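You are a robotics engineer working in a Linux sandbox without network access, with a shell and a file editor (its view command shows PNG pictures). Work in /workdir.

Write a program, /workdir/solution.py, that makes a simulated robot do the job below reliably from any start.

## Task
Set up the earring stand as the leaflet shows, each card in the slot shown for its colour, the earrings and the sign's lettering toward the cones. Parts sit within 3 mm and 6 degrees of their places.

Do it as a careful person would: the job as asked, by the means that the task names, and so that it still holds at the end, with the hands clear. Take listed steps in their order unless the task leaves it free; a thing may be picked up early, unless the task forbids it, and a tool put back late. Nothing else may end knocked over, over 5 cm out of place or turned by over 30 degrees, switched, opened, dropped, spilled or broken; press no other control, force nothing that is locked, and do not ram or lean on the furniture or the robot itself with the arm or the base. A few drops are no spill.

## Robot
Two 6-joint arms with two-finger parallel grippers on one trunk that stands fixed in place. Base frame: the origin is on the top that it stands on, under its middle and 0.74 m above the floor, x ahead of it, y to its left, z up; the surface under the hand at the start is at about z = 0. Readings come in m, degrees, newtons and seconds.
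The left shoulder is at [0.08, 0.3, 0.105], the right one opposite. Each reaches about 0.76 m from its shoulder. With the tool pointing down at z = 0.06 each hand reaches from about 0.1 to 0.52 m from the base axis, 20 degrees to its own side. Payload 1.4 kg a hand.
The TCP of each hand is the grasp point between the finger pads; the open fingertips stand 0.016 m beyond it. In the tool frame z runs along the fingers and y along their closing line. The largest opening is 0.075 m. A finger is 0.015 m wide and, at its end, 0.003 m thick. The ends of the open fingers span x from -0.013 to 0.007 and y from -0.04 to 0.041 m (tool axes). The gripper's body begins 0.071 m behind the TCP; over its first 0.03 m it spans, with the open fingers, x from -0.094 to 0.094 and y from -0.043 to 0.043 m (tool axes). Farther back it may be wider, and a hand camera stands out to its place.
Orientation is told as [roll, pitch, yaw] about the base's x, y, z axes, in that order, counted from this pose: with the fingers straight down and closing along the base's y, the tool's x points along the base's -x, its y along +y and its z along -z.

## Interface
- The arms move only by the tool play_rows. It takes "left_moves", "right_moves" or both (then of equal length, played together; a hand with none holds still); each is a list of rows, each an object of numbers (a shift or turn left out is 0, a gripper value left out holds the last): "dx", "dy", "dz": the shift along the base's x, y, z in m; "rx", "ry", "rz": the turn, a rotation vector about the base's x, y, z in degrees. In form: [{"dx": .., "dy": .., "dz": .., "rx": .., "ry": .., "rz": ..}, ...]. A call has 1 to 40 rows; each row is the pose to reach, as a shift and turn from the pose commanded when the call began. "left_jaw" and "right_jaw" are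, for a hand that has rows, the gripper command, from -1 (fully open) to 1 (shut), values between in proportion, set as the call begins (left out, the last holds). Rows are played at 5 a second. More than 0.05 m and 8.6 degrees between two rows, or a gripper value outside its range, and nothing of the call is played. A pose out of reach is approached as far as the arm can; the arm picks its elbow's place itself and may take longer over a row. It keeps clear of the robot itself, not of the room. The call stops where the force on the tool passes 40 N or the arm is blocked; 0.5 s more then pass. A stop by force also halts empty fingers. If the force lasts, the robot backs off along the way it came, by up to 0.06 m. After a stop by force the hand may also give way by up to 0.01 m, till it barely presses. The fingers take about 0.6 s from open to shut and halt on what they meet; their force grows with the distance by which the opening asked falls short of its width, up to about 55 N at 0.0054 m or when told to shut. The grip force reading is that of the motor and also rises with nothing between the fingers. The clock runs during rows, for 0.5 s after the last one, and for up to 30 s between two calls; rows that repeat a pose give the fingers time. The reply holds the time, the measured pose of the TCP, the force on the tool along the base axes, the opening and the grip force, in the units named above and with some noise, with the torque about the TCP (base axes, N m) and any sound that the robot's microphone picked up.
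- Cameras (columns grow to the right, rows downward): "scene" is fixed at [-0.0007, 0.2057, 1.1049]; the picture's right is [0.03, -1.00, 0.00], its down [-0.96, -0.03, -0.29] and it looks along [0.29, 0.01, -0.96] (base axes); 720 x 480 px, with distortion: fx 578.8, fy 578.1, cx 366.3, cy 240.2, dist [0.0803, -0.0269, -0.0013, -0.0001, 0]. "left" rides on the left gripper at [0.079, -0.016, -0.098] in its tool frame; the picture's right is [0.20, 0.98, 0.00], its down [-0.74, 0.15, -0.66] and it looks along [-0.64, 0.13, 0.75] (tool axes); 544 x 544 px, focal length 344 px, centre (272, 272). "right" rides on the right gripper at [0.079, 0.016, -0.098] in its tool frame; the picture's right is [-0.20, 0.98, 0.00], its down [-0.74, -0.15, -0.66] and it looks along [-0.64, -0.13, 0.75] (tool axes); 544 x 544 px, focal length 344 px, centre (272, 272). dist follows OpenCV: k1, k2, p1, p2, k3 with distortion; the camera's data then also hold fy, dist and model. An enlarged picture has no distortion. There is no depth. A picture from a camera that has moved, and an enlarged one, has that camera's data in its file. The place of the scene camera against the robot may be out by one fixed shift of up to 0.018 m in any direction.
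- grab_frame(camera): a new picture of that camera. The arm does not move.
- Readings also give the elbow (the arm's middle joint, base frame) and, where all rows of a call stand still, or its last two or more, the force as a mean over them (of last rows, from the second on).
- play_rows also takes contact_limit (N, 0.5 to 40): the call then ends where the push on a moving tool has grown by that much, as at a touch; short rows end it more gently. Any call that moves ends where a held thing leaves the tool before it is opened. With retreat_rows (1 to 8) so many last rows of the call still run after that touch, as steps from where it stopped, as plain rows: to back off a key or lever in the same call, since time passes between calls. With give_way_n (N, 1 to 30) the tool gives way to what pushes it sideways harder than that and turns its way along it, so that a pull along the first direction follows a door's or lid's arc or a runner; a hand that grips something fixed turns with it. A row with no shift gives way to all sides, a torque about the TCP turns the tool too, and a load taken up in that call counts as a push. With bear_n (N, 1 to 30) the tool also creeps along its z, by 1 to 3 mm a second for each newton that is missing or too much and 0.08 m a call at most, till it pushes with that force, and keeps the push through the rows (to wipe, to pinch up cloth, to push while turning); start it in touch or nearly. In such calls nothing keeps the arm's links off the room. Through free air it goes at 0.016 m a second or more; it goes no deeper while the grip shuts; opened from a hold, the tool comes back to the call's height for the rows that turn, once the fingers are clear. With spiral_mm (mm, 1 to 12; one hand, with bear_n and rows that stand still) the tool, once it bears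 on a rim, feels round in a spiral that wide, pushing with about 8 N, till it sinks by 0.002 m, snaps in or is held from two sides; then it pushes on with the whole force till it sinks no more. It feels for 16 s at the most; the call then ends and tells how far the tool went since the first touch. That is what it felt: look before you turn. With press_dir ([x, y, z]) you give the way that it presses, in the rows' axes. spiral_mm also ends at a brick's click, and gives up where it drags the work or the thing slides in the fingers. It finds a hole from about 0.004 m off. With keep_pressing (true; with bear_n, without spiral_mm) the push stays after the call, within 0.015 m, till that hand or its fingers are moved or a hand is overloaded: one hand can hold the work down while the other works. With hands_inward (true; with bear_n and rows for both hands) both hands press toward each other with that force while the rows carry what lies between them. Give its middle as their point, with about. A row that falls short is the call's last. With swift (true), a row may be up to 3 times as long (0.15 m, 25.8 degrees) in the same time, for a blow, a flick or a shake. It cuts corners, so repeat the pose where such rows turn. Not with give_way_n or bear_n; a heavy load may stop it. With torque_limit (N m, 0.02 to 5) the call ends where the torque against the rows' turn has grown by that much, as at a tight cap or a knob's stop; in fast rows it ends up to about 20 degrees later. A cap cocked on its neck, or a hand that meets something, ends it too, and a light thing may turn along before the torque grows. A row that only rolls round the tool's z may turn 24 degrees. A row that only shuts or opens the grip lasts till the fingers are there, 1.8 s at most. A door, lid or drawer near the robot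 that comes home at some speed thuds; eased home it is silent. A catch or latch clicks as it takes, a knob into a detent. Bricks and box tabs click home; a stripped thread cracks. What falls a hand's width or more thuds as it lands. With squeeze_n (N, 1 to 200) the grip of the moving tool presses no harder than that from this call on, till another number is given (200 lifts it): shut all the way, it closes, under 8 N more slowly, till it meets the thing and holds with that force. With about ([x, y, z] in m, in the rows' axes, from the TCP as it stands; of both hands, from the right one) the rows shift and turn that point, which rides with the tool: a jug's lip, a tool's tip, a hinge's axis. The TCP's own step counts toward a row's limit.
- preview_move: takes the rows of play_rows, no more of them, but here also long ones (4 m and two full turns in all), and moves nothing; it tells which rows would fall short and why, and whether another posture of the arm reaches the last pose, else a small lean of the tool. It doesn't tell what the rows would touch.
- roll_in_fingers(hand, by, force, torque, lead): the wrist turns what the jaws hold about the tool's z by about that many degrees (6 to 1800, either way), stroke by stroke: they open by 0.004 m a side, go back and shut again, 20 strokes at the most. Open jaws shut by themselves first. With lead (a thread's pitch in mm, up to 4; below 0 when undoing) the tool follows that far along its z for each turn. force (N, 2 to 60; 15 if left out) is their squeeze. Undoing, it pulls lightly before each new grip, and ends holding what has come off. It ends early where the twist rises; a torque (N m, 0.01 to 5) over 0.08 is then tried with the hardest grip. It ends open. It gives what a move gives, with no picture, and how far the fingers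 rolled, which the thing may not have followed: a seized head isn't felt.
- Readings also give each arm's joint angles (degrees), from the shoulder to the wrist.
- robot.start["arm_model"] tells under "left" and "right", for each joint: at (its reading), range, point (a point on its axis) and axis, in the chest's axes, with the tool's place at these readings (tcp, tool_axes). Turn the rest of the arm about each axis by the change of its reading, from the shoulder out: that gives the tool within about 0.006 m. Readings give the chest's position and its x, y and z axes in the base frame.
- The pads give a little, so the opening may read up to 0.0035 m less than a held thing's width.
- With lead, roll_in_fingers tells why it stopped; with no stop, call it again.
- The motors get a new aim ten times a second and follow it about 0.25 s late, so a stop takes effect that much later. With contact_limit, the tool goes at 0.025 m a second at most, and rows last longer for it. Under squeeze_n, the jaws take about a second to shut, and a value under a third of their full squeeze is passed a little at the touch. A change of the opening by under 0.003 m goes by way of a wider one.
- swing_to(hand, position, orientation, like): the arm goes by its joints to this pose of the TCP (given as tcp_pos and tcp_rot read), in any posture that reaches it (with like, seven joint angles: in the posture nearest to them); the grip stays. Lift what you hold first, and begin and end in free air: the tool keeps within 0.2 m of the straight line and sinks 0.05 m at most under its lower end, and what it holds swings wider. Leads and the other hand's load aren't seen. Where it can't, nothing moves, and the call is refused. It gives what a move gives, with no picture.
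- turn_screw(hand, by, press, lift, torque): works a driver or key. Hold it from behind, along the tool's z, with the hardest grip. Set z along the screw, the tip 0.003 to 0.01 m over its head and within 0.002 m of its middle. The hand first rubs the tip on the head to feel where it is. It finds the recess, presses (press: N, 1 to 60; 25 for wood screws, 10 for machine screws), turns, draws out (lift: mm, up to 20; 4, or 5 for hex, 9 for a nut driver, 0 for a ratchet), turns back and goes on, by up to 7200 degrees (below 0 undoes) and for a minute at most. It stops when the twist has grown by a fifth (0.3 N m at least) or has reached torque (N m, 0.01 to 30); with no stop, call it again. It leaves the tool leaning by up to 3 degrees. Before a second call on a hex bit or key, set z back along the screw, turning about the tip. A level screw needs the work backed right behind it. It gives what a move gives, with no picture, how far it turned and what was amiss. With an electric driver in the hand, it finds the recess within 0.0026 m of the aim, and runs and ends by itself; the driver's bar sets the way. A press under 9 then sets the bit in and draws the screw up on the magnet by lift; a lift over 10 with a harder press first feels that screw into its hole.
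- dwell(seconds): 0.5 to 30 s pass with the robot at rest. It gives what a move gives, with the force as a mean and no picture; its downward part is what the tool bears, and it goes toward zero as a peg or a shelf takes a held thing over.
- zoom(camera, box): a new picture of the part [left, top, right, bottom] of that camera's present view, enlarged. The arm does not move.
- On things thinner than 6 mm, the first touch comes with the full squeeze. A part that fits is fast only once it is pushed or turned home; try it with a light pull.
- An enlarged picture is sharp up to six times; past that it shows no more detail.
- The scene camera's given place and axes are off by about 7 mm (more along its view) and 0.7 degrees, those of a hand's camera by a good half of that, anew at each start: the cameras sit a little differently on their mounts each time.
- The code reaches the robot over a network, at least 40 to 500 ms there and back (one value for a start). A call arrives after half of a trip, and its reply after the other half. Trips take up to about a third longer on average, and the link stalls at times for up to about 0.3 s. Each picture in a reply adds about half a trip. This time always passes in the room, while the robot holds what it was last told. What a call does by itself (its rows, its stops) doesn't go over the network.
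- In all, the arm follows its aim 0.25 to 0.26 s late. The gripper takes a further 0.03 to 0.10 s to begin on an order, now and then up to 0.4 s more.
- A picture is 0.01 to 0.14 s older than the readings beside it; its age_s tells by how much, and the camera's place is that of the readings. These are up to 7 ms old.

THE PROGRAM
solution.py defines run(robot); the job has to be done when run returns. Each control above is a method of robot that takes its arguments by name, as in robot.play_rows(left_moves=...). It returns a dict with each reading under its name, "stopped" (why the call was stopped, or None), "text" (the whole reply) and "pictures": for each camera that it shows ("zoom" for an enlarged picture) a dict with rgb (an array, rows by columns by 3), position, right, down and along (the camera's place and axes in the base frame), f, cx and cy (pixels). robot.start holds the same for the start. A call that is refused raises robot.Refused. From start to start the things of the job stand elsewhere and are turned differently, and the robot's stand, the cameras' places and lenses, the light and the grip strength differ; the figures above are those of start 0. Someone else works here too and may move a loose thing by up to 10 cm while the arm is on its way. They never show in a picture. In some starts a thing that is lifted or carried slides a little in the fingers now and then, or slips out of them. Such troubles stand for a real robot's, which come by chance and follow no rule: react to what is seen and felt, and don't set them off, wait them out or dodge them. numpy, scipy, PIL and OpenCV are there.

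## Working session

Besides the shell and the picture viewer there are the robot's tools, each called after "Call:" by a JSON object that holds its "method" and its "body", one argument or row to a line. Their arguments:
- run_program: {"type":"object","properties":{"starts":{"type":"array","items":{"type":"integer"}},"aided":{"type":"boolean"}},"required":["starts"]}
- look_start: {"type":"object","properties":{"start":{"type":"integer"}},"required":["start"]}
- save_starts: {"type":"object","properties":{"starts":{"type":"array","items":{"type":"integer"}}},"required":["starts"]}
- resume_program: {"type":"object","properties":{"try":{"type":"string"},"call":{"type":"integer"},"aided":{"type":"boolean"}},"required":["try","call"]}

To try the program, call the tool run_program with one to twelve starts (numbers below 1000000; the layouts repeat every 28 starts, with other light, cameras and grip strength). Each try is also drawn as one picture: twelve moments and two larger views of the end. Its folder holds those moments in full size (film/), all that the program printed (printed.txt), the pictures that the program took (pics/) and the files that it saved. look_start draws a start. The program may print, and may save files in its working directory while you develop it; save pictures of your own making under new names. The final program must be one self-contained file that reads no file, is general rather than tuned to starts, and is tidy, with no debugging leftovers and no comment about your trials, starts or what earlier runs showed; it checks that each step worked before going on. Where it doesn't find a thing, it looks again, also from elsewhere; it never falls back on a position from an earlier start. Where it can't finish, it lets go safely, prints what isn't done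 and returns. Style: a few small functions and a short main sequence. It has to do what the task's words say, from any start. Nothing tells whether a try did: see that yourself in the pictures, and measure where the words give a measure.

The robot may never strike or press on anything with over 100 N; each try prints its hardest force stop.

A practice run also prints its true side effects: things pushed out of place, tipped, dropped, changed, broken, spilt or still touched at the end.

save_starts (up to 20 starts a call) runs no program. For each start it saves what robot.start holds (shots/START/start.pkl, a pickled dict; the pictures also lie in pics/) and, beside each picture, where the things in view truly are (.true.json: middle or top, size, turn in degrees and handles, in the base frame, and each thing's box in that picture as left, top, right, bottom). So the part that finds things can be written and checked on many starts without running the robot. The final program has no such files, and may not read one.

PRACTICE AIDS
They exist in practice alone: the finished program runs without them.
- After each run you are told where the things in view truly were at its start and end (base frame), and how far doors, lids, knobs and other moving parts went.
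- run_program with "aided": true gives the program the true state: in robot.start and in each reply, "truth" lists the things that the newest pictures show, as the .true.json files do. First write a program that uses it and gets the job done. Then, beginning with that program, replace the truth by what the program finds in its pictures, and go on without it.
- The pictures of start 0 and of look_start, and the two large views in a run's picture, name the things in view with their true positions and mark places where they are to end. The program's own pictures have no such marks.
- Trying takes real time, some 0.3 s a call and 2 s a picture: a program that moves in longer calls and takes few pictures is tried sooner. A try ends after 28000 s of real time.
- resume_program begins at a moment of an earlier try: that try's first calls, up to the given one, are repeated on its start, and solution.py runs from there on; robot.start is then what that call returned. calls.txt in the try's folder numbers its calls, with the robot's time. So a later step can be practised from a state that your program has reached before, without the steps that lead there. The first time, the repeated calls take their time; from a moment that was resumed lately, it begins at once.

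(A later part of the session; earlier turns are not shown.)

```bash
cd /workdir/src; cat p3_world.py p4_vision.py
```

```text
# ---------------------------------------------------------------- what is known

class Belief:
    """The small errors of all poses, with their covariance."""

    def __init__(self):
        self.x, self.cov = np.zeros(0), np.zeros((0, 0))

    def add(self, spread):
        self.x = np.r_[self.x, np.zeros(len(spread))]
        self.cov = block_diag(self.cov, np.diag(np.square(spread)))
        return slice(len(self.x) - len(spread), len(self.x))

    def fade(self, block, keep, spread):
        """Keeps a share of what is known about a block, and adds new doubt to it."""
        self.x[block] *= keep
        self.cov[block] *= keep
        self.cov[:, block] *= keep
        self.cov[block, block] += np.diag(np.square(spread))

    def saved(self):
        return self.x.copy(), self.cov.copy()

    def root(self):
        values, vectors = np.linalg.eigh(self.cov)
        return (vectors * np.sqrt(abs(values)))[:, values > 1e-12]


class Thing:
    """Something whose pose is known, more or less, against a parent: another thing, an arm or the room."""

    def __init__(self, belief, name, shape=None):
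        self.belief, self.name, self.shape = belief, name, shape
        self.block = belief.add(np.zeros(6))
        self.parent = self.pivot = self.rest = None
        self.eyes = []

    def put(self, parent, pivot, spread, rest=EYE):
        """Its pose becomes parent, pivot, an error of that spread, rest."""
        self.parent, self.pivot, self.rest, self.eyes = parent, pivot, rest, []
        self.belief.fade(self.block, 0, spread * UNITS)
        return self

    def doubt(self, spread):
        self.belief.fade(self.block, 1, spread * UNITS)

    def found(self):
        return self.pivot is not None and (not isinstance(self.parent, Thing) or self.parent.found())

    def middle(self):
        return apply(self.pose(), self.shape.middle[None])[0]

    def frame(self):
        return (self.parent.pose() if self.parent else EYE) @ self.pivot

    def pose(self):
        return self.frame() @ twist(self.belief.x[self.block]) @ self.rest

    def motion(self):
        """How the thing moves in the room with each of the belief's errors."""
        M = self.parent.motion() if self.parent else np.zeros((6, len(self.belief.x)))
        M[:, self.block] += adjoint(self.frame() @ shift(*self.belief.x[self.block][:3]))
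        return M


DOWN = np.diag([-1.0, 1, -1, 1])
UPPER_ARM, FOREARM, WRIST, TOOL = 0.264, 0.2523, 0.074, shift(0.044, 0, 0.1662)
JOINT_AXES = (2, 1, 1, 1, 0, 2)
JOINT_LOW, JOINT_HIGH = np.array([-148, -88, 2, -88, -88, -118]), np.array([148, 118, 175, 88, 88, 118])
MASSES = ((1, (0, 0, 0.13), 1.3), (2, (0.13, 0, 0), 0.9), (3, (0, 0, -0.04), 0.7), (5, (0, 0, -0.07), 0.9))
USUAL_SAG, PLAY, FULL_OPENING = np.array([0, 0.1, 0.1, 0.5, 0.6, 0.3]), 0.1, 0.075
BLADE = ((15.3, -5, 6.2, 2.5), (-13, -27.1, 7.1, 7), (-51, -54.4, 8.3, 21.5))


def finger_shape(sign):
    cuts = [box((back, front), (0, sign * thick), [z]) for z, back, front, thick in BLADE]
    return Shape((BLACK, [np.vstack(cuts[:2]), np.vstack(cuts[1:])]),
                 (None, [box((-97, 10), (-sign * 4, sign * 27), (-46, -88)), box((-97, 10), (0, -sign * 42), (-55, -88))]))


def hand_spheres(side):
    """Rows of x, y, z, radius and the share of the opening by which each moves, in the tool's axes."""
    blade = ((14.5, -7, 3), (10, -11, 3.6), (5, -16, 4.2), (-1, -21, 5), (-8, -27, 6), (-16, -34, 8.5),
             (-25, -45, 12.5), (-36, -60, 17), (-48, -90, 23), (-60, -96, 25))
    fingers = [(x, sign * t / 2, z, t / 2, sign * 500) for sign in (1, -1) for z, back, t in blade
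               for x in np.linspace(back + t / 2, 7 - t / 2, int((7 - back - t) / max(t, 9)) + 2)]
    body = [(x, y, -78, 15, 0) for x in np.linspace(-83, -4, 4) for y in np.linspace(-32, 32, 4)]
    camera = [(88, -16 * side, -107, 22, 0)] + [(x, -side * (x + 44) / 8, x / 9 - 121, 9, 0) for x in range(-5, 75, 13)]
    motor = [(-80, 0, -98, 19, 0)] + [(-44, 0, z, 34, 0) for z in (-105, -135, -166)]
    return np.array(fingers + body + camera + motor) * MM


LINK_SPHERES = ((0, (-20, 0, -60), 52), (0, (0, 0, 0), 55), (1, (0, 0, 70), 40), (1, (0, 0, 125), 40),
                (1, (0, 0, 185), 42), (2, (0, 0, 0), 58), (2, (55, 0, 25), 52), (2, (110, 0, 14), 40),
                (2, (160, 0, 9), 40), (2, (210, 0, 4), 40), (3, (0, 0, 0), 48), (3, (45, 0, -45), 38), (3, (60, 0, -74), 38))


def joint_frames(side, q):
    """The frames after each of the six joints of an ideal arm, and that of its tool."""
    steps = (shift(0.06, 0.3 * side, 0.105) @ rot("z", q[..., 0]), shift(0.02) @ rot("y", q[..., 1]),
             shift(z=UPPER_ARM) @ rot("y", q[..., 2] - 103.76), shift(FOREARM) @ rot("y", q[..., 3] - 76.24),
             shift(z=-WRIST) @ rot("x", q[..., 4]), rot("z", q[..., 5]), DOWN @ TOOL)
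    frames = [steps[0]]
    for step in steps[1:]:
        frames.append(frames[-1] @ step)
    return frames


def joint_angles(side, T):
    """The joint angles of an ideal arm for tool poses T; NaN where it can't reach."""
    wrist = (T @ inv(TOOL))[..., :3, 3] - [0.06, 0.3 * side, 0.105]
    heading = np.arctan2(wrist[..., 1], wrist[..., 0]) / RAD
    M = rot("z", -heading) @ T @ DOWN
    pitch = np.arctan2(M[..., 0, 2], M[..., 2, 2])
    out = np.hypot(wrist[..., 0], wrist[..., 1]) - 0.02 + WRIST * np.sin(pitch)
    up = wrist[..., 2] + WRIST * np.cos(pitch)
    cos = (out ** 2 + up ** 2 - UPPER_ARM ** 2 - FOREARM ** 2) / (2 * UPPER_ARM * FOREARM)
    bend = np.arccos(np.where(abs(cos) <= 1, cos, np.nan))
    shoulder = (np.arctan2(out, up) - np.arctan2(FOREARM * np.sin(bend), UPPER_ARM + FOREARM * np.cos(bend))) / RAD
    elbow = bend / RAD + 13.76
    return np.stack([heading, shoulder, elbow, pitch / RAD + 180 - shoulder - elbow,
                     -np.arcsin(np.clip(M[..., 1, 2], -1, 1)) / RAD, np.arctan2(M[..., 1, 0], M[..., 1, 1]) / RAD], -1)


def joint_room(q):
    """How many degrees each posture keeps from the joints' ends."""
    return np.nan_to_num(np.minimum(q - JOINT_LOW, JOINT_HIGH - q).min(-1), nan=-99)


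def weight_torques(side, q):
    frames = joint_frames(side, q)
    torques = np.zeros(q.shape)
    for link, place, mass in MASSES:
        point = (frames[link] @ np.r_[place, 1])[..., :3]
        for joint, F in enumerate(frames[:link + 1]):
            lever, axis = point - F[..., :3, 3], F[..., :3, JOINT_AXES[joint]]
            torques[..., joint] += 9.81 * mass * (lever[..., 0] * axis[..., 1] - lever[..., 1] * axis[..., 0])
    return torques


def camera_pose(picture):
    T = shift(*picture["position"])
    T[:3, :3] = Rotation.from_matrix(np.transpose([picture[k] for k in ("right", "down", "along")])).as_matrix()
    return T


class Arm:
    """An arm as its motors read it (q), and what is known of the errors of these readings."""

    def __init__(self, belief, name, start):
        self.belief, self.name, self.side = belief, name, 1 if name == "left" else -1
        self.base = Thing(belief, name).put(None, shift(0.06, 0.3 * self.side, 0), (7, 7, 4, 0.7, 0.7, 0.7),
                                            shift(-0.06, -0.3 * self.side, 0))
        self.zero = belief.add(np.array([1, 1, 1.5, 2, 2, 2]) * RAD)
        self.sag = belief.add(np.array([0, 0.1, 0.1, 0.4, 0.4, 0.4]) * RAD)
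        self.play = belief.add(np.full(6, 0.1 * RAD))
        self.wander = belief.add(np.full(6, 0.1 * RAD))
        self.fingers = [Thing(belief, "finger", finger_shape(sign)).put(self, EYE, np.zeros(6)) for sign in (1, -1)]
        self.hand = hand_spheres(self.side)
        self.q, self.slack, self.load, self.width = None, np.zeros(6), None, 0
        self.friction, self.bias, self.barred = np.array([0.2, 0.25, 0.25, 0.2, 0.2, 0.1]), np.zeros(6), []
        self.read(start)
        self.aim = self.reading
        self.camera = Thing(belief, name).put(self, inv(self.reading) @ camera_pose(start["pictures"][name]),
                                              (2.5, 3, 5, 0.3, 0.3, 0.3))

    def read(self, reply):
        roll, pitch, yaw = reply[self.name + "_tcp_rot"]
        self.reading = shift(*reply[self.name + "_tcp_pos"]) @ rot("z", yaw) @ rot("y", pitch) @ rot("x", roll) @ DOWN
        self.opening = reply[self.name + "_opening"]
        for sign, finger in zip((1, -1), self.fingers):
            finger.pivot = shift(y=sign * self.opening / 2)
        q = joint_angles(self.side, self.reading)
        moved = q - (q if self.q is None else self.q)
        keep = np.exp(-norm(moved) / 25)
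        self.belief.fade(self.wander, keep, np.full(6, 0.1 * RAD * np.sqrt(1 - keep ** 2)))
        self.q, self.slack = q, np.clip(self.slack + moved / PLAY, -1, 1)
        self.torques, self.memo = weight_torques(self.side, q), (None, None)

    def errors(self, torques):
        """By how many degrees the joints truly lie off their readings."""
        x = self.belief.x / RAD
        return x[self.zero] + (USUAL_SAG + x[self.sag]) * torques + x[self.play] * self.slack + x[self.wander]

    def frames(self, q=None):
        """The true frames of joints and tool at readings q, or now."""
        if q is not None:
            return list(self.base.pose() @ joint_frames(self.side, q + self.errors(weight_torques(self.side, q))))
        if self.memo[0] != self.belief.x.tobytes():
            self.memo = self.belief.x.tobytes(), self.frames(self.q)
        return self.memo[1]

    def pose(self):
        return self.frames()[-1]

    def solve(self, T):
        """The readings at which the tool truly is at poses T."""
        q = joint_angles(self.side, inv(self.base.pose()) @ T)
        return q - self.errors(weight_torques(self.side, q - self.errors(self.torques)))

    def motion(self):
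        M = self.base.motion()
        turns = np.transpose([adjoint(F)[:, 3 + axis] for F, axis in zip(self.frames(), JOINT_AXES)])
        M[:, self.zero] = M[:, self.wander] = turns
        M[:, self.sag], M[:, self.play] = turns * self.torques, turns * self.slack
        return M

    def hand_points(self, opening):
        return self.hand[:, :3] + np.multiply.outer(opening, self.hand[:, 4:] * [0, 1, 0])

    def spheres(self, q=None, opening=None, load=None):
        """Middles and radii of spheres that cover the links, the hand and a load of points in the tool's axes."""
        frames, load = self.frames(q), np.zeros((0, 3)) if load is None else load
        middles = [apply(frames[link], np.array([place]) * MM) for link, place, _ in LINK_SPHERES]
        middles += [apply(frames[-1], points) for points in (self.hand_points(self.opening if opening is None else opening), load)]
        return np.concatenate(middles, -2), np.r_[[radius * MM for *_, radius in LINK_SPHERES], self.hand[:, 3], np.zeros(len(load))]

# ---------------------------------------------------------------- seeing

Edges = namedtuple("Edges", "points pixels normals owners")
Guess = namedtuple("Guess", "pose spread score", defaults=[1])
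GOOD_MATCH = 0.6


class View:
    """A picture, with the camera that took it and the things that may show in it."""

    def __init__(self, picture, camera, things, arms):
        self.image, self.camera = picture["rgb"].astype(np.float32), camera
        self.f, self.centre = picture["f"], np.array([picture["cx"], picture["cy"]]) - 0.5
        self.size, self.things, self.arms = np.array(self.image.shape[1::-1]), things, arms

    def project(self, points):
        return self.f * points[..., :2] / np.maximum(points[..., 2:], 1e-3) + self.centre

    def rays(self, pixels):
        return np.c_[(pixels - self.centre) / self.f, np.ones(len(pixels))]

    def inside(self, pixels, rim=0):
        return ((pixels >= rim) & (pixels < self.size - 1 - rim)).all(-1)

    def eye(self):
        return self.camera.pose()[:3, 3]

    def blocked(self, points, berth=0.0):
        """Which points of the room the arms hide."""
        hidden = np.zeros(len(points), bool)
        for arm in self.arms:
            middles, radii = arm.spheres()
            k = radii > (0.035 if arm is self.camera.parent else 0.008)
            hidden |= behind(self.eye(), middles[k], radii[k] + berth, points)
        return hidden

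    def scene(self):
        """Each thing that has a place, with its pose in the camera's axes."""
        back = inv(self.camera.pose())
        return {thing: back @ thing.pose() for thing in self.things if thing.found()}

    def render(self, scene, pixels):
        """The depth, colour and surface normal to expect at these pixels."""
        rays = self.rays(pixels)
        depth, colour, normal = np.full(len(rays), np.inf), np.full(rays.shape, np.nan), np.zeros(rays.shape)
        for thing, T in scene.items():
            far, face = thing.shape.cast(-T[:3, 3] @ T[:3, :3], rays @ T[:3, :3])
            k = far < depth
            depth[k], colour[k] = far[k], thing.shape.colours[face[k]]
            normal[k] = thing.shape.planes[face[k], :3] @ T[:3, :3].T
        return depth, colour, normal


def sample(image, pixels):
    flat = np.resize(pixels.astype(np.float32), (pixels.size // 2048 + 1, 1024, 2))
    values = cv2.remap(image, flat, None, cv2.INTER_LINEAR, borderMode=cv2.BORDER_REPLICATE)
    return values.reshape((-1,) + image.shape[2:])[:pixels.size // 2].reshape(pixels.shape[:-1] + image.shape[2:])


def behind(eye, middles, radii, points):
    """Which points of the room these spheres hide from the eye."""
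    far = norm(points - eye, axis=1)[:, None]
    along = (points - eye) @ (middles - eye).T / far
    aside = ((middles - eye) ** 2).sum(1) - along ** 2
    return ((aside < radii ** 2) & (along > 0) & (along < far)).any(1)


def outline(view, scene, things, step=7):
    """Points on those edges of the things that should show in the picture."""
    points, directions, owners = [], [], []
    for index, thing in enumerate(things):
        T, edges = scene[thing], thing.shape.edges
        first, second = [((inv(T)[:3, 3] - edges[:, 0]) * edges[:, k]).sum(1) > 0 for k in (2, 3)]
        edges = edges[np.where((edges[:, 2] * edges[:, 3]).sum(1) < 0.8, first | second, first != second)]
        a, b = apply(T, edges[:, 0]), apply(T, edges[:, 1])
        counts = (3 * norm(b - a, axis=1) * view.f / np.maximum((a + b)[:, 2] / 2, 0.1) / step).astype(int) + 1
        k = np.repeat(np.arange(len(counts)), counts)
        share = (np.arange(len(k)) - (np.cumsum(counts) - counts)[k] + 0.5) / counts[k]
        points.append(a[k] + share[:, None] * (b - a)[k])
        directions.append((b - a)[k] / counts[k, None])
        owners.append(np.full(len(k), index))
    P, D, owners = np.vstack(points), np.vstack(directions), np.concatenate(owners)
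    normals = (D[:, :2] * P[:, 2:] - P[:, :2] * D[:, 2:])[:, ::-1] * [1, -1]
    lengths = norm(normals, axis=1) + 1e-12
    run = np.cumsum(view.f * lengths / np.maximum(P[:, 2], 0.02) ** 2) // step
    edges = Edges(P, view.project(P), normals / lengths[:, None], owners)
    edges = some(edges, (P[:, 2] > 0.02) & view.inside(edges.pixels, 3) & (np.diff(run, prepend=0) > 0))
< truncated lines 306-347 >
...1)
    sure = np.clip(size / 0.5 - 0.3, 0, 1)
    strength = np.sqrt(np.einsum("...k,...k", seen, seen))
    along = np.einsum("...nk,nk->...n", seen, (expected / (size[:, None] + 1e-9)).astype(np.float32))
    return sure * np.maximum(along, -0.05) / (strength + 0.15 + 0.2 * size) + (1 - sure) * 0.4 * strength / (strength + 0.2)


def coarse_fit(view, scene, things, edges, root):
    """The mix of the belief's modes that lays the edges best on the picture, by annealed random search."""
    edges = some(edges, rng.permutation(len(edges.points))[:240])
    motion, slopes = sensitivity(view, things, edges, root)
    _, spread, modes = np.linalg.svd(slopes / np.sqrt(len(slopes)), full_matrices=False)
    if spread[0] < 0.8:
        return np.zeros(root.shape[1])
    count = min(9, (spread > 0.4).sum())
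    spread, modes = spread[:count], modes[:count]
    motion = np.moveaxis(motion @ modes.T, -1, 0)
    moves = (motion[..., :3] + np.cross(motion[..., 3:], edges.points)).astype(np.float32)
    turns, points = motion[..., 3:].astype(np.float32), edges.points.astype(np.float32)
    width = np.clip(norm(spread) / 3, 1.5, 9)
    trials = rng.normal(size=(int(np.clip(40 * norm(spread) ** 1.5, 300, 2500)), count))
    trials[0] = 0
    while True:
        expected = contrast(view, scene, edges, width)
        image = stress_hue(np.log(cv2.GaussianBlur(view.image, (0, 0), 0.4 * width) + 15))
        for _ in range(2):
            move, turn = [np.tensordot(trials.astype(np.float32), part, 1) for part in (moves, turns)]
            pixels = view.project(points + move + np.cross(turn, move) / 2)
            steps = sample(image, pixels + width * edges.normals) - sample(image, pixels - width * edges.normals)
            score = np.where(view.inside(pixels), agreement(steps, expected), 0.15).mean(1) - 0.003 * (trials ** 2).sum(1)
            best = trials[np.argsort(-score)[:30]]
            noise = rng.normal(size=(400, count)) / np.sqrt(2 + (spread / (0.7 * width)) ** 2)
            trials = np.vstack([best, best[(rng.random(400) ** 2 * 30).astype(int)] + noise])
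        if width <= 1.5:
            return best[0] @ modes
        width = max(1.5, width * 0.6)


def measure(view, edges, expected, reach):
    """How far from each edge point, along its normal, the picture has such an edge, and how plainly."""
    places = np.arange(-reach - 1.5, reach + 1.6, 0.5)
    line = edges.pixels + places[:, None, None] * edges.normals
    profile = sum(sample(view.image, line + aside * edges.normals[:, ::-1] * [1, -1]) for aside in range(-3, 4, 2)) / 4
    steps, places = stress_hue((profile[4:] - profile[:-4]) / (profile.mean(0) + 15)), places[2:-2]
    size, strength = norm(expected, axis=1), norm(steps, axis=2)
    cosine = np.einsum("tnk,nk->tn", steps, expected) / (size * strength + 1e-9)
    steps = strength * np.where(size > 0.35, np.clip(4 * cosine, 0, 1), 1)
    peaks = np.where((steps[1:-1] >= steps[2:]) & (steps[1:-1] > steps[:-2]), steps[1:-1], 0)
    k = (peaks * np.exp(-(places[1:-1, None] / reach) ** 2)).argmax(0)
    each = np.arange(len(k))
    a, b, c = steps[k, each], steps[k + 1, each], steps[k + 2, each]
    weights = np.clip((peaks[k, each] - 0.04) / 0.2, 0, 1)
    return np.where(weights > 0, places[k + 1] + 0.25 * (c - a) / np.maximum(2 * b - a - c, 1e-6), 0), weights


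def align(view, things, search=True):
    """Corrects the belief by the things' edges. Tells of each thing that should show how well it matched."""
    belief = view.camera.belief
    before, root, scene = belief.x.copy(), belief.root(), view.scene()
    edges, step = outline(view, scene, things), 7
    if len(edges.points) < 60:
        edges, step = outline(view, scene, things, 3), 3
    if len(edges.points) < 10:
        return {}
    mix = coarse_fit(view, scene, things, edges, root) if search else np.zeros(root.shape[1])
    for reach in (3, 2):
        belief.x = before + root @ mix
        scene = view.scene()
        edges = outline(view, scene, things, step)
        if len(edges.points) < 10:
            belief.x = before
            return {}
        expected = contrast(view, scene, edges, 1.5)
        offsets, weights = measure(view, edges, expected, reach)
        slopes = sensitivity(view, things, edges, root)[1]
        offsets += slopes @ mix
        counts = np.bincount(edges.owners, minlength=len(things))
        trust = weights / (0.3 + (0.25 * MM * view.f / edges.points[:, 2]) ** 2) / (7 / step + counts[edges.owners] / 60)
        for width in (2, 1.2, 0.8, 0.6):
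            weighted = slopes.T * trust / (1 + ((offsets - slopes @ mix) / width) ** 2) ** 2
            mix = np.linalg.solve(weighted @ slopes + np.eye(len(mix)), weighted @ offsets)
    plain = np.clip(norm(expected, axis=1) / 0.6, 0.15, 1)
    tolerance = np.maximum(1, 0.4 * MM * view.f / edges.points[:, 2])
    found = (weights > 0.2) & (abs(offsets - slopes @ mix) < tolerance)
    due, met = [np.bincount(edges.owners, w, len(things)) for w in (plain, plain * found)]
    match = met / (due + 1e-9)
    enough = due + counts / 2 >= 10
    weighted = weighted * ((match > GOOD_MATCH) & enough)[edges.owners]
    gain = inv(weighted @ slopes + np.eye(len(mix)))
    belief.x, belief.cov = before + root @ gain @ weighted @ offsets, root @ gain @ root.T
    return {thing: match[i] for i, thing in enumerate(things) if enough[i]}


def tone(logs):
    """Log colours weighted so that hue counts much and shade little."""
    return logs @ (3 * np.eye(3) - 2.6 / 3)


def clues(view, colour):
    """For every other pixel: the place that it shows, whether a thing could rest there, how far its colour leans from
    the expected toward this one, and the edges that nothing known explains (as vectors of twice their angle)."""
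    logs = np.log(cv2.GaussianBlur(view.image, (0, 0), 0.9) + 15)
    down, across = [part[::2, ::2] for part in np.gradient(stress_hue(logs), axis=(0, 1))]
    edges = np.dstack([(across ** 2 - down ** 2).sum(2), 2 * (across * down).sum(2)]) / ((across ** 2 + down ** 2).sum(2, keepdims=True) + 0.002)
    size, seen = edges.shape[:2], logs[::2, ::2].reshape(-1, 3)
    pixels = np.indices(size).reshape(2, -1)[::-1].T * 2.0
    depth, expected, normals = view.render(view.scene(), pixels)
    places = apply(view.camera.pose(), view.rays(pixels) * depth.clip(0, 9)[:, None])
    plain = ~np.isnan(expected[:, 0]) & ~view.blocked(places) & np.isin(expected[:, 0], [c[0] for c in (GREY, SLATE, BEECH, TEAK, WALNUT)])
    level = plain & in_reach(places) & (normals @ view.camera.pose()[2, :3] > 0.9) & (places[:, 2] < 0.03)
    known = cv2.morphologyEx(np.nan_to_num(expected[:, 0]).reshape(size), cv2.MORPH_GRADIENT, np.ones((5, 5))) > 0
    share, expected = np.zeros(len(pixels), np.float32), np.log(expected + 15)
    for usual in np.unique(expected[level], axis=0):
        k, step = (expected == usual).all(1) & plain, tone(np.log(np.add(colour, 15)) - usual)
        off = tone(seen[k] - np.median(seen[k & level], axis=0))
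        along = off @ step / (step @ step + 0.05)
        share[k] = along * np.exp(-(norm(off - along[:, None] * step, axis=1) / 0.7) ** 2)
    return places, level, share.reshape(size).clip(-2, 2), np.float32(edges * (plain.reshape(size) & ~known)[..., None])


def in_reach(points):
    return (abs(points[..., :2] - [0.33, 0.1]) < [0.33, 0.65]).all(-1)


def rim(shape, berth):
    """Points on a shape's outer edges, the normals of their faces, and points that far along, inside and outside."""
    a, b, first, second = np.moveaxis(shape.edges, 1, 0)
    run = np.cumsum(norm(b - a, axis=1) * norm(first - second, axis=1).clip(0.6, None))
    k = np.searchsorted(run, np.linspace(0, run[-1], 400, endpoint=False))
    points, normals = a[k] + (np.arange(400)[:, None] * 0.618 % 1) * (b - a)[k], np.array([first[k], second[k]])
    along = berth * (b - a)[k] / norm((b - a)[k], axis=1, keepdims=True)
    out = berth * normals.sum(0) / (1 + (normals[0] * normals[1]).sum(1, keepdims=True))
    k = np.flatnonzero((shape.distance(points + out / 9) > berth / 10) & (shape.distance(points + 2 * normals[0] * berth) > berth))
    k = k[::len(k) // 100 + 1]
    return normals[:, k], np.float32([points, points + along, points - out, points + out])[:, k]


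def rim_scores(view, shape, poses, berth, share, edges):
    """How well the shape's outline at each pose lies on edges, with its colour inside and another outside."""
    normals, points = rim(shape, berth)
    T = np.float32(inv(view.camera.pose()) @ poses)
    eyes = -np.einsum("nji,nj->ni", T[:, :3, :3], T[:, :3, 3])
    rows, columns = np.nonzero(np.not_equal(*[eyes @ normal.T > (points[0] * normal).sum(1) for normal in normals]))
    on, along, inner, outer = [np.float32(view.project(apply(T, each)[rows, columns])) / 2 + 1 for each in points]
    blur = max(0.8, 0.25 * berth * view.f / np.median(T[:, 2, 3]))
    field = np.pad(cv2.GaussianBlur(edges, (0, 0), blur) * (0.5 + blur), ((1, 1), (1, 1), (0, 0)))
    (dx, dy), seen = (along - on).T, sample(field, on)
    lying = (seen[:, 0] * (dy ** 2 - dx ** 2) - 2 * seen[:, 1] * dx * dy) / (dx ** 2 + dy ** 2 + 1e-9)
    inner, outer = [sample(np.pad(share, 1), each) for each in (inner, outer)]
    scores = np.tanh(2 * lying) + 0.5 * np.tanh(4 * (inner - outer)) + 0.25 * inner.clip(0, 0.7)
    return np.bincount(rows, scores, len(poses)) / (np.bincount(rows, minlength=len(poses)) + 1)


def hunt(view, thing, count=5):
    """Guesses at where the thing rests, from unexpected edges and colours in the picture."""
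    shape, (places, level, share, edges) = thing.shape, clues(view, thing.shape.colour)
    eye, sizes, k = view.eye(), shape.high - shape.low, np.flatnonzero(level)
    if len(k) < 100:
        return []
    busy = cv2.GaussianBlur(norm(edges, axis=2), (0, 0), min(40, 0.15 * np.median(sizes) * view.f / np.median(norm(places[k] - eye, axis=1))))
    odds = (busy * (0.3 + share.clip(0, 0.7))).ravel()[k].astype(float) ** 1.5 + 1e-9
    k, ways = rng.choice(k, 20000, p=odds / odds.sum()), rng.integers(len(thing.rests), size=20000)
    rests = np.array([rest.pose for rest in thing.rests]) @ shift(*shape.middle)
    heights = np.where(places[k, 2] < 0.004, 0, places[k, 2]) + rests[ways, 2, 3]
    rests[:, :3, 3] = 0
    middles = places[k] + (eye - places[k]) * ((heights - places[k, 2]) / (eye[2] - places[k, 2]))[:, None]
    trials = np.c_[middles, rng.uniform(*thing.headings, len(k)), ways]

    def centred(trials):
        return shift(*trials[:, :3].T) @ rot("z", trials[:, 3].clip(*thing.headings)) @ rests[trials[:, 4].astype(int)]

    for berth in np.median(sizes) * np.array([0.2, 0.15, 0.12, 0.1]) / (1 + np.median(sizes) / 0.3):
        poses = centred(trials)
        scores = rim_scores(view, shape, poses @ shift(*-shape.middle), berth, share, edges)
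        order, best, end = np.argsort(-scores), [], np.diag(sizes / 2)[[sizes.argmax()]]
        ends = apply(poses, end)[:, 0]
        while len(order) and len(best) < 5 * count:
            best.append(order[0])
            order = order[(abs(apply(inv(poses[order[0]]), ends[order]) - end) / (sizes + 0.01)).max(1) > 0.25]
        guesses = [Guess(poses[i] @ shift(*-shape.middle), thing.rests[int(trials[i, 4])].spread, scores[i]) for i in best]
        trials = np.repeat(trials[best], 100, axis=0)
        noise = rng.normal(size=(len(trials), 4)) * rng.random((len(trials), 1)) * (np.arange(len(trials)) % 100 > 0)[:, None]
        trials[:, [0, 1, 3]] += noise[:, :3] * berth * [1.5, 1.5, 3 / sizes.max() / RAD]
        trials[:, :2] += centred(trials)[:, :2, sizes.argmax()] * noise[:, 3:] * sizes.max() / 8
    return [guess for guess in guesses if guess.score > 0.3 and not overlaps(view, thing, guess.pose)][:count]


def overlaps(view, thing, pose):
    """Whether the thing at that pose would share its room with another."""
    def within(a, T, b):
        return np.mean(b.distance(apply(T, a.middle + 0.7 * (a.grid - a.middle))) < 0) > 0.15

    others = [other for other in view.things if other.found() and thing not in (other, other.parent) and other.shape.colour]
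    return any(within(thing.shape, inv(other.pose()) @ pose, other.shape) or within(other.shape, inv(pose) @ other.pose(), thing.shape)
               for other in others)


def lay(thing, pose, spread):
    """Puts a thing at a pose in the room, with doubt about its middle."""
    pivot = shift(*apply(pose, thing.shape.middle[None])[0])
    return thing.put(None, pivot, np.array(spread), inv(pivot) @ pose)


def shown(view, thing):
    """The share of a thing that is in the picture and not behind an arm."""
    points = apply(thing.pose(), thing.shape.grid)
    local = apply(inv(view.camera.pose()), points)
    return np.mean(view.inside(view.project(local)) & (local[:, 2] > 0.02) & ~view.blocked(points))


def best_fit(view, thing, guesses):
    """The guess that matches the picture best, refined and scored anew. The belief stays as it was."""
    belief, fits = thing.belief, [Guess(None, None, 0)]
    kept = (*belief.saved(), thing.parent, thing.pivot, thing.rest, thing.eyes)
    for pose, spread, score in guesses:
        belief.x, belief.cov = kept[0].copy(), 0 * kept[1]
        match = align(view, [lay(thing, pose, spread)]).get(thing, 0)
        if not overlaps(view, thing, thing.pose()):
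            fits.append(Guess(thing.pose(), spread, match * min(1, 0.4 + 0.7 * shown(view, thing)) * min(1, 0.6 + 0.5 * score)))
    belief.x, belief.cov, thing.parent, thing.pivot, thing.rest, thing.eyes = kept
    return max(fits, key=lambda fit: fit.score)


def spot(view, things, guesses=()):
    """Places those of the things that show in the picture, the plainest first, and returns them."""
    placed, left = [], list(things)
    while left:
        sorts = {thing.shape: thing for thing in left}.values()
        fits = [(best_fit(view, thing, [*guesses, *hunt(view, thing)]), thing) for thing in sorts]
        for fit, thing in sorted(fits, key=lambda pair: -pair[0].score):
            if fit.score > GOOD_MATCH and not overlaps(view, thing, fit.pose):
                align(view, [lay(thing, fit.pose, (60, 60, *fit.spread[2:5], 15 * bool(fit.spread[5])))], search=False)
                thing.eyes = [view.eye()]
                placed.append(thing)
        shapes = [thing.shape for thing in sorts if thing in placed]
        left = [thing for thing in left if thing.shape in shapes and thing not in placed]
    return placed


def turned_about(thing):
    middle = shift(*thing.shape.middle)
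    return middle @ rot("z", 180) @ inv(middle)


def face_right(view, thing):
    """Turns a thing about in the belief if it matches the picture better that way."""
    scores = [best_fit(view, thing, [Guess(thing.pose() @ turn, (3, 3, 1, 0.5, 0.5, 1))]).score for turn in (EYE, turned_about(thing))]
    if scores[1] > max(scores[0] + 0.1, 0.8):
        thing.rest = thing.rest @ turned_about(thing)
        thing.doubt((3, 3, 0, 0, 0, 1))
```

```bash
cd /workdir/src; sed -n 84,135p p4_vision.py; cat p5_plan.py
```

```text
    normals = (D[:, :2] * P[:, 2:] - P[:, :2] * D[:, 2:])[:, ::-1] * [1, -1]
    lengths = norm(normals, axis=1) + 1e-12
    run = np.cumsum(view.f * lengths / np.maximum(P[:, 2], 0.02) ** 2) // step
    edges = Edges(P, view.project(P), normals / lengths[:, None], owners)
    edges = some(edges, (P[:, 2] > 0.02) & view.inside(edges.pixels, 3) & (np.diff(run, prepend=0) > 0))
    depth, colour, normal = [np.split(v, 2) for v in view.render(scene, astride(edges, 0.05))]
    with np.errstate(invalid="ignore"):
        crease = (abs(depth[0] - depth[1]) > MM) | ((normal[0] * normal[1]).sum(1) < 0.8)
    alike = (colour[0] == colour[1]).all(1)
    front = (crease | ~alike) & (abs(np.minimum(*depth) - edges.points[:, 2]) < MM)
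    edges, alike = some(edges, front), alike[front]
    alone = np.equal(*np.split(view.render(scene, astride(edges, 3))[1], 2)).all(1)
    return some(edges, (alone | ~alike) & ~view.blocked(apply(view.camera.pose(), edges.points), 0.003))


def some(edges, which):
    return Edges(*[column[which] for column in edges])


def astride(edges, pixels):
    return np.vstack([edges.pixels + pixels * edges.normals, edges.pixels - pixels * edges.normals])


def stress_hue(logs):
    return logs @ np.float32(2 * np.eye(3) - 1 / 3)


def contrast(view, scene, edges, pixels):
    """The step in log colour to expect across each edge point, whatever the shading; what is unknown counts as grey."""
    a, b = np.split(np.log(view.render(scene, astride(edges, pixels))[1] + 15), 2)
    hue = np.nan_to_num(a - a.mean(1, keepdims=True)) - np.nan_to_num(b - b.mean(1, keepdims=True))
    light = np.nan_to_num((a - b).mean(1, keepdims=True))
    return 2 * hue + light - np.clip(light, -0.25, 0.25)


def sensitivity(view, things, edges, root):
    """How each edge point moves and turns, and its edge shifts in the picture, with the belief's modes."""
    back, own = adjoint(inv(view.camera.pose())), view.camera.motion()
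    motion = np.array([back @ (thing.motion() - own) @ root for thing in things])[edges.owners]
    P = edges.points
    across = np.c_[edges.normals, -(edges.normals * P[:, :2]).sum(1) / P[:, 2]] * view.f / P[:, 2:]
    return motion, np.einsum("nk,nkm->nm", np.c_[across, np.cross(P, across)], motion)


def agreement(seen, expected):
    """How well steps in log colour agree with the expected ones, from about 0 to 1."""
    size = norm(expected, axis=-1)
    sure = np.clip(size / 0.5 - 0.3, 0, 1)
    strength = np.sqrt(np.einsum("...k,...k", seen, seen))
    along = np.einsum("...nk,nk->...n", seen, (expected / (size[:, None] + 1e-9)).astype(np.float32))
    return sure * np.maximum(along, -0.05) / (strength + 0.15 + 0.2 * size) + (1 - sure) * 0.4 * strength / (strength + 0.2)


# ---------------------------------------------------------------- planning

Grip = namedtuple("Grip", "pose width cost")
Way = namedtuple("Way", "cost path gap floor")
Step = namedtuple("Step", "arm grip meeting")
Seat = namedtuple("Seat", "pose supports", defaults=[()])
LINKS = len(LINK_SPHERES)
JOINT_REACH = np.array([0.35, 0.35, 0.3, 0.22, 0.17, 0.1]) * RAD
BERTH, OPEN, FAR = 0.014, 0.022, 0.04
BACKING = shift(z=[0, -0.015, -0.035, -0.06])
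REACHES = np.cumsum(np.linspace(0.003, 0.009, 16))


def gauge(bench, arm, load=None, skip=()):
    """A function that tells for postures how far the arm, with a load of points in the tool's axes, keeps from all else."""
    things = [(thing.shape, inv(thing.pose()).astype(np.float32)) for thing in bench.placed() + [bench.fence]
              if thing.parent is not arm and thing not in (bench.table, *skip)]
    others, widths = [each[:3 if bench.other(arm) in skip else None] for each in bench.other(arm).spheres()]

    def clearance(q, opening=None):
        middles, radii = arm.spheres(q, opening, load)
        middles, radii = middles.astype(np.float32), radii.astype(np.float32)
        gaps = (norm(middles[:, LINKS:, None] - middles[:, None, :6], axis=-1) - radii[LINKS:, None] - radii[:6]).min((1, 2))
        points, sizes = middles[:, 2:].reshape(-1, 3), np.tile(radii[2:], len(q))
        rows, owners = np.ascontiguousarray(points.T), np.arange(len(points)) // (len(radii) - 2)
        gaps = np.minimum.reduce([np.minimum(2 * (gaps - 0.016), FAR)] + [norm((q - posture) * JOINT_REACH, axis=1) / 2 - 0.005 for posture in arm.barred])
        for shape, back in things:
            local = back[:3, :3] @ rows + back[:3, 3:]
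            outside = np.maximum(np.float32(shape.low[:, None]) - local, local - np.float32(shape.high[:, None])).max(0)
            near = np.flatnonzero((outside - sizes).reshape(len(q), len(radii) - 2) < gaps[:, None])
            if len(near):
                np.minimum.at(gaps, owners[near], shape.distance(local[:, near].T) - sizes[near])
        near = np.flatnonzero(cdist(points, others[widths > 0.02]).min(1) < 0.18)
        np.minimum.at(gaps, owners[near], (cdist(points[near], others) - widths).min(1) - sizes[near])
        return gaps

    return clearance


def lazy_route(costs, verify, patience):
    """The cheapest chain from node 0 to node 1, where verify gives a link's true cost once it is needed."""
    verified = set()
    for _ in range(patience):
        before = dijkstra(costs, indices=0, return_predecessors=True)[1]
        if before[1] < 0:
            return None
        chain = [1]
        while chain[0]:
            chain.insert(0, before[chain[0]])
        links = [link for link in zip(chain, chain[1:]) if link not in verified]
        if not links:
            return chain
        for link in links:
            costs[link] = verify(*link)
            verified.add(link)
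    return None


def straight(a, b):
    """Postures on the way between two, a few millimetres apart."""
    return np.linspace(a, b, int(norm((b - a) * JOINT_REACH) / 0.007) + 2)


def random_postures(count):
    return rng.uniform([-110, -75, 30, -70, -75, -112], [110, 60, 165, 85, 75, 112], (count, 6))


def exits(clearance, arm, q, count=40):
    """Short ways from a posture out into the open, the best first; they are made of straight moves of the tool."""
    def rank(cost, gap):
        return cost - 30 * np.minimum(gap, OPEN) - (gap > OPEN)

    gap = clearance(q[None])[0]
    ways = [Way(0, q[None], gap, min(gap - 0.001, 0.7 * gap, BERTH))]
    for stage in range(5):
        if stage and sum(way.gap > OPEN for way in ways) > 2:
            break
        for way in sorted(ways, key=lambda way: rank(way.cost * rng.random(), way.gap) - 0.01 * stage * len(way.path) * rng.random())[:3]:
            T, moves = arm.frames(way.path[-1])[-1], rng.normal(size=(count, 6)) * rng.random((count, 1)) * [1, 1, 1, 3, 3, 3]
            share = rng.random(count)
            moves[:5], share[:5] = 0, np.linspace(0, 1, 5)
            moves[:, :3] += np.outer(share, [0, 0, 1]) - np.outer(1 - share, T[:3, 2])
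            moves /= norm(moves * [1, 1, 1, 0.1, 0.1, 0.1], axis=1, keepdims=True)
            steps = (moves[:, None] * REACHES[:, None]).reshape(-1, 6)
            lines = arm.solve(shift(*T[:3, 3]) @ twist(steps) @ shift(*-T[:3, 3]) @ T)
            gaps, k = np.full(len(lines), -1.0), joint_room(lines) > min(1, joint_room(q))
            gaps[k] = clearance(lines[k])
            for line, row in zip(lines.reshape(count, -1, 6), gaps.reshape(count, -1)):
                gained = np.maximum.accumulate(row.clip(None, OPEN))
                free = np.logical_and.accumulate(row >= np.maximum(way.floor, np.minimum(gained / 2, gained - 0.0005)))
                lengths = norm(np.diff(np.vstack([way.path[-1:], line[free]]), axis=0) * JOINT_REACH, axis=1)
                costs = way.cost + np.cumsum(lengths * hardship(row[free]))
                if free.any() and lengths.max() < 0.05:
                    ways += [Way(costs[end], np.vstack([way.path, line[:end + 1]]), row[end], max(way.floor, min(row[end] / 2, row[end] - 0.0005, OPEN / 2)))
                             for end in {np.argmin(rank(costs * weight, row[free])) for weight in (1, -0.1 * (row[free].max() < OPEN) + 0.001)}]
    return sorted(ways, key=lambda way: rank(way.cost, way.gap))[:25]


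def hardship(gaps):
    return 0.06 / (np.maximum(gaps, 0) + 0.003)


def load_points(arm):
    return arm.load and apply(inv(arm.pose()) @ arm.load.pose(), arm.load.kind.filling)


def find_path(bench, arm, goal):
    """Postures from the present one to the goal that keep clear of everything, and their clearances."""
    clearance = gauge(bench, arm, load_points(arm))
    direct = straight(arm.q, goal)
    gaps = clearance(direct)
    if gaps[-1] < -0.001:
        raise NoWay("the goal is blocked")
    if gaps.min() > 0.025 or len(direct) < 14 and gaps.min() > gaps[[0, -1]].min() - 0.0007:
        return direct, gaps
    ways = [exits(clearance, arm, q) for q in (arm.q, goal)]
    doors = ways[0] + ways[1]

    def verify(i, j):
        if i == 0 or j == 1:
            return costs[i, j]
        way = straight(nodes[i], nodes[j])
        needed = np.minimum(0.8 * room[[i, j]] + 0.2 * cdist(way * JOINT_REACH, scaled[[i, j]]), BERTH).min(1)
        for k in (slice(len(way) % 5, None, 5), slice(None))[len(way) < 12:]:
            gaps = clearance(way[k])
            if (gaps < needed[k]).any():
                away = norm(scaled - way[k][np.argmin(gaps - needed[k])] * JOINT_REACH, axis=1)
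                costs[:] += 0.4 * np.exp((lengths - away - away[:, None]) / 0.012)
                return np.inf
        return lengths[i, j] * hardship(gaps).mean() + 0.01

    for count in (50, 200):
        blend = arm.q + rng.random((2 * count, 1)) * (goal - arm.q)
        blend += rng.random((2 * count, 1)) * (random_postures(2 * count) * [0, 1, 1, 1, 1, 1] + blend * [1, 0, 0, 0, 0, 0] - blend)
        raised = arm.solve(shift(z=np.linspace(0.03, 0.2, 8))[:, None] @ arm.frames(np.array([way[0][1][-1] for way in ways]))[-1])
        nodes = np.vstack([raised.reshape(-1, 6), blend, random_postures(count)])
        nodes = nodes[joint_room(nodes) > 1]
        nodes = np.vstack([arm.q, goal, *[door[1][-1] for door in doors], nodes[clearance(nodes) > OPEN]])
        scaled, room = nodes * JOINT_REACH, clearance(nodes)
        lengths = cdist(scaled, scaled)
        costs = lengths * (1.5 + lengths) + lengths.clip(0, 0.1) * (hardship(room) + hardship(room)[:, None]) + 0.01
        costs[:2], costs[:, :2] = np.inf, np.inf
        costs[0, 2:2 + len(ways[0])] = [door[0] + 0.001 for door in ways[0]]
        costs[2 + len(ways[0]):2 + len(doors), 1] = [door[0] + 0.001 for door in ways[1]]
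        chain = lazy_route(costs, verify, 6 * count)
        if chain:
            path = np.vstack([doors[chain[1] - 2][1]] + [straight(nodes[i], nodes[j])[1:] for i, j in zip(chain[1:], chain[2:-1])]
                             + [doors[chain[-2] - 2][1][-2::-1]])
            return path, clearance(path)
    raise NoWay("no free way was found")


def grips(shape, *groups):
    """All ways to hold a shape, from groups of (closing axis, width, cost, points to close on, how far the TCP stays back)."""
    turns = (rot("y", np.arange(0, 360, 15))[:, None] @ rot("z", [0, 180]) @ DOWN).reshape(-1, 4, 4)
    hand, found = hand_spheres(1), []
    for axes, width, cost, points, back in groups:
        spheres = apply(BACKING, hand[:, :3] + hand[:, 4:] * [0, (width + 3) * MM, 0])
        for point in np.array(points) * MM:
            poses = shift(*point) @ axes @ turns @ shift(z=-back * MM)
            for stage in spheres:
                gaps = shape.distance(apply(poses, stage).reshape(-1, 3)).reshape(-1, len(hand)) - hand[:, 3]
                poses = poses[gaps.min(1) > MM]
            found += [(pose, width * MM, cost + 8 * norm(point - shape.middle)) for pose in poses]
    return Grip(*map(np.array, zip(*found)))


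def pose_costs(bench, arm, part, grip, poses, rise):
    """How awkward it is to hold the part at these poses by these grips and to raise it from there."""
    tools = poses @ grip.pose
    q = arm.solve(np.array([tools, shift(z=rise) @ tools, tools @ shift(z=-0.04)]))
    room = np.minimum(joint_room(q), np.nan_to_num(q[..., 2]) - 22)
    costs = np.where(room[:2].min(0) > 2, np.clip(12 - room[:2].min(0), 0, None) / 4 + (room[2] < 2), np.inf)
    clearance = gauge(bench, arm, skip=(part, bench.other(arm)))
    for which, weight in ((0, 1), (1, 0.5), (2, 0.5)):
        k = np.flatnonzero(np.isfinite(costs) & (room[which] > 0))
        if len(k):
            gaps = clearance(q[which, k], grip.width[k] + 0.008)
            if not which:
                shut = clearance(q[0, k], grip.width[k])
                gaps = np.minimum(gaps, shut - 0.0015 * (shut < gaps - 0.0005))
            costs[k] += weight * np.clip(0.014 - gaps, 0, None) / 0.006
            costs[k[gaps < 0.0015]] += 3 if which == 2 else np.inf
    return costs


def sight_costs(arm, part, grip):
    """How badly the hand's own camera sees the part's mating points with these grips."""
    points = apply(inv(grip.pose @ arm.camera.pivot), part.kind.mates)
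    slopes = points[..., :2] / np.maximum(points[..., 2:], 1e-3)
    return 1.5 * ((abs(slopes) > 0.72).any(-1) | (slopes[..., 1] > 0.25)).mean(-1)


def seat_costs(bench, arm, part, grip, seats):
    """For each grip the cost of its best way into one of the seats, and the seat and the part's pose in it."""
    best, choice = np.full(len(grip.pose), np.inf), [None] * len(grip.pose)
    for seat in seats:
        for turn, extra in part.kind.turns:
            k = np.flatnonzero(best > extra)
            costs = extra + pose_costs(bench, arm, part, pick(grip, k), bench.plinth.pose() @ seat.pose @ turn, part.kind.rise)
            for i, cost in zip(k, costs):
                if cost < best[i]:
                    best[i], choice[i] = cost, (seat, turn)
    slant = 1 + grip.pose[:, 2, 2]
    return best + 2 * slant + sight_costs(arm, part, grip), choice


def failure_costs(arm, part, grip):
    """A cost for grips like those that have gone wrong before."""
    return sum(8 * np.exp(-norm(change(pose, grip.pose) / [0.03, 0.03, 0.03, 0.7, 0.7, 0.7], axis=1))
               for hand, pose in part.failures if hand is arm)


def pick(grip, which):
    return Grip(*[column[which] for column in grip])


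def hands_gap(giver, held, taker, wanted, every=1):
    """The gap between a hand that holds a part and one that comes for it, for each pair of grips."""
    a = apply(held.pose, giver.hand_points(held.width + 0.008))[..., ::every, :]
    b = apply(wanted.pose, taker.hand_points(wanted.width + 0.008))[..., ::every, :]
    radii = giver.hand[::every, 3, None] + taker.hand[::every, 3]
    return np.array([(cdist(b.reshape(-1, 3), one).reshape(len(b), -1, len(one)) - radii.T).min((1, 2)) for one in a])


def meeting(bench, part, giver, held, wanted):
    """A posture in which the giver can pass the part to the other hand's grip, and its cost."""
    taker = bench.other(giver)
    leaving, coming = [Grip(grip.pose @ BACKING, np.full(len(BACKING), grip.width + 0.008), 0) for grip in (held, wanted)]
    gaps = hands_gap(giver, leaving, taker, coming)
    if min(gaps[0].min(), gaps[:, 0].min()) < 0.005:
        return None, np.inf
    own, tools = giver.offers
    tools = tools @ inv(held.pose) @ wanted.pose
    k = np.flatnonzero(joint_room(joint_angles(taker.side, tools)) > 5)
    own, tools = own[k], tools[k]
    other, back = taker.solve(tools), taker.solve(tools @ shift(z=-0.045))
    room = np.minimum.reduce([joint_room(own), joint_room(other), joint_room(back), np.nan_to_num(other[:, 2]) - 25])
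    for i in [i for i in np.argsort(-room)[:12] if room[i] > 5]:
        load = apply(inv(held.pose), part.kind.filling)
        skip = part, giver, taker
        (a, ra), (b, rb) = giver.spheres(own[i], held.width), taker.spheres(other[i], wanted.width)
        between = cdist(a, b) - ra[:, None] - rb
        gap = min(between[:LINKS].min(), between[:, :LINKS].min(), (cdist(apply(giver.frames(own[i])[-1], load), b) - rb)[:, :LINKS].min(),
                  gauge(bench, giver, load, skip)(own[[i]], held.width)[0],
                  gauge(bench, taker, None, skip)(np.array([other[i], back[i]]), wanted.width + 0.02).min())
        if gap > 0.02:
            return own[i], max(15 - room[i], 0) / 10 + max(0.02 - between.min(), 0) / 0.02
    return None, np.inf


def spare_seats(bench, part, count=8):
    """Free, level places on the table or a board where the part could stand for a while."""
    def distances(points):
        return np.min([thing.shape.distance(apply(inv(thing.pose()), points.reshape(-1, 3)))
                       for thing in bench.placed() if thing is not part], axis=0).reshape(len(points), -1)

    low, high = part.shape.low, part.shape.high
    poses = shift(*rng.uniform((0.12, -0.4), (0.45, 0.55), (600, 2)).T, rng.choice([0, 0.009], 600)) @ rot("z", rng.uniform(0, 360, 600))
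    poses = poses[distances(apply(poses, box(*np.c_[low, high][:2], [-0.002]))).max(1) < 0]
    around = box(*[np.arange(a - 0.02, b + 0.025, 0.008) for a, b in zip(low[:2], high)], [0.004])
    return [Seat(inv(bench.plinth.pose()) @ pose) for pose in poses[distances(apply(poses, around)).min(1) > 0][:count]]


def promising_grips(bench, arm, part, seats):
    """A choice of grips for one hand, the costs to begin and to end with each, and how it ends."""
    def best(count, *costs):
        return np.unique([np.argsort(cost + 3 * rng.random(len(cost)))[:count] for cost in costs])

    grip = part.kind.grips
    if part.parent is arm:
        grip = Grip(*map(np.concatenate, zip(grip, pick(Grip(inv(part.pose()) @ arm.pose(), np.array(arm.width), np.array(0)), None))))
    start = np.full(len(grip.pose), np.inf)
    if part.parent is arm:
        start[-1] = 0
    elif part.parent not in bench.arms:
        start = pose_costs(bench, arm, part, grip, part.pose(), part.lift) + grip.cost + failure_costs(arm, part, grip)
    k = best(3000 // len(part.kind.turns), start, grip.cost)
    grip, start = pick(grip, k), start[k]
    end, choices = seat_costs(bench, arm, part, grip, seats)
    grip, end = grip._replace(cost=grip.cost + failure_costs(arm, part, grip)), end + failure_costs(arm, part, grip)
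    k = np.union1d(best(50, start, end + grip.cost, grip.cost), np.argmin(start + end))
    return pick(grip, k), start[k], end[k], [choices[i] for i in k]


def plan_route(bench, part, seats):
    """The grips by which the part gets into a seat, or first to a spare one; that seat with the part's turn; the cost."""
    def verify(i, j):
        if min(i, j) < 2 or max(i, j) >= len(steps):
            return costs[i, j]
        meetings[i, j], extra = meeting(bench, part, steps[i][0], steps[i][1], steps[j][1])
        return costs[i, j] + extra - 1

    nodes, starts, ends, choices = zip(*[promising_grips(bench, arm, part, seats) for arm in bench.arms])
    steps = [None, None] + [(arm, pick(grip, i)) for arm, grip in zip(bench.arms, nodes) for i in range(len(grip.pose))]
    costs, hands = np.full((len(steps) + 8,) * 2, np.inf), np.split(np.arange(2, len(steps)), [len(starts[0])])
    costs[0, np.concatenate(hands)], costs[np.concatenate(hands), 1] = np.concatenate(starts) + 0.01, np.concatenate(ends) + 0.01
    endings, meetings = {(i, 1): choice for i, choice in enumerate(sum(choices, []), 2)}, {}
    if (costs[0] + costs[:, 1]).min() > 8:
        passing = np.where(hands_gap(bench.arms[0], nodes[0], bench.arms[1], nodes[1], 4) > 0.008, 7.0, np.inf)
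        costs[np.ix_(*hands)], costs[np.ix_(*hands[::-1])] = passing + nodes[1].cost, passing.T + nodes[0].cost
        for j, spare in enumerate(spare_seats(bench, part) if part.kind.stands else [], len(steps)):
            for arm, grip, k in zip(bench.arms, nodes, hands):
                costs[k, j], ways = seat_costs(bench, arm, part, grip, [spare])
                costs[j, k] = 7 + grip.cost + pose_costs(bench, arm, part, grip, bench.plinth.pose() @ spare.pose, part.lift)
                endings.update({(i, j): way for i, way in zip(k, ways)})
    chain = lazy_route(costs, verify, 600)
    if not chain:
        return None, None, np.inf
    links = list(zip(chain, chain[1:]))
    last = [link in endings for link in links].index(True)
    return [Step(*steps[j], meetings.get((i, j))) for i, j in links[:last]], endings[links[last]], sum(costs[link] for link in links)
```

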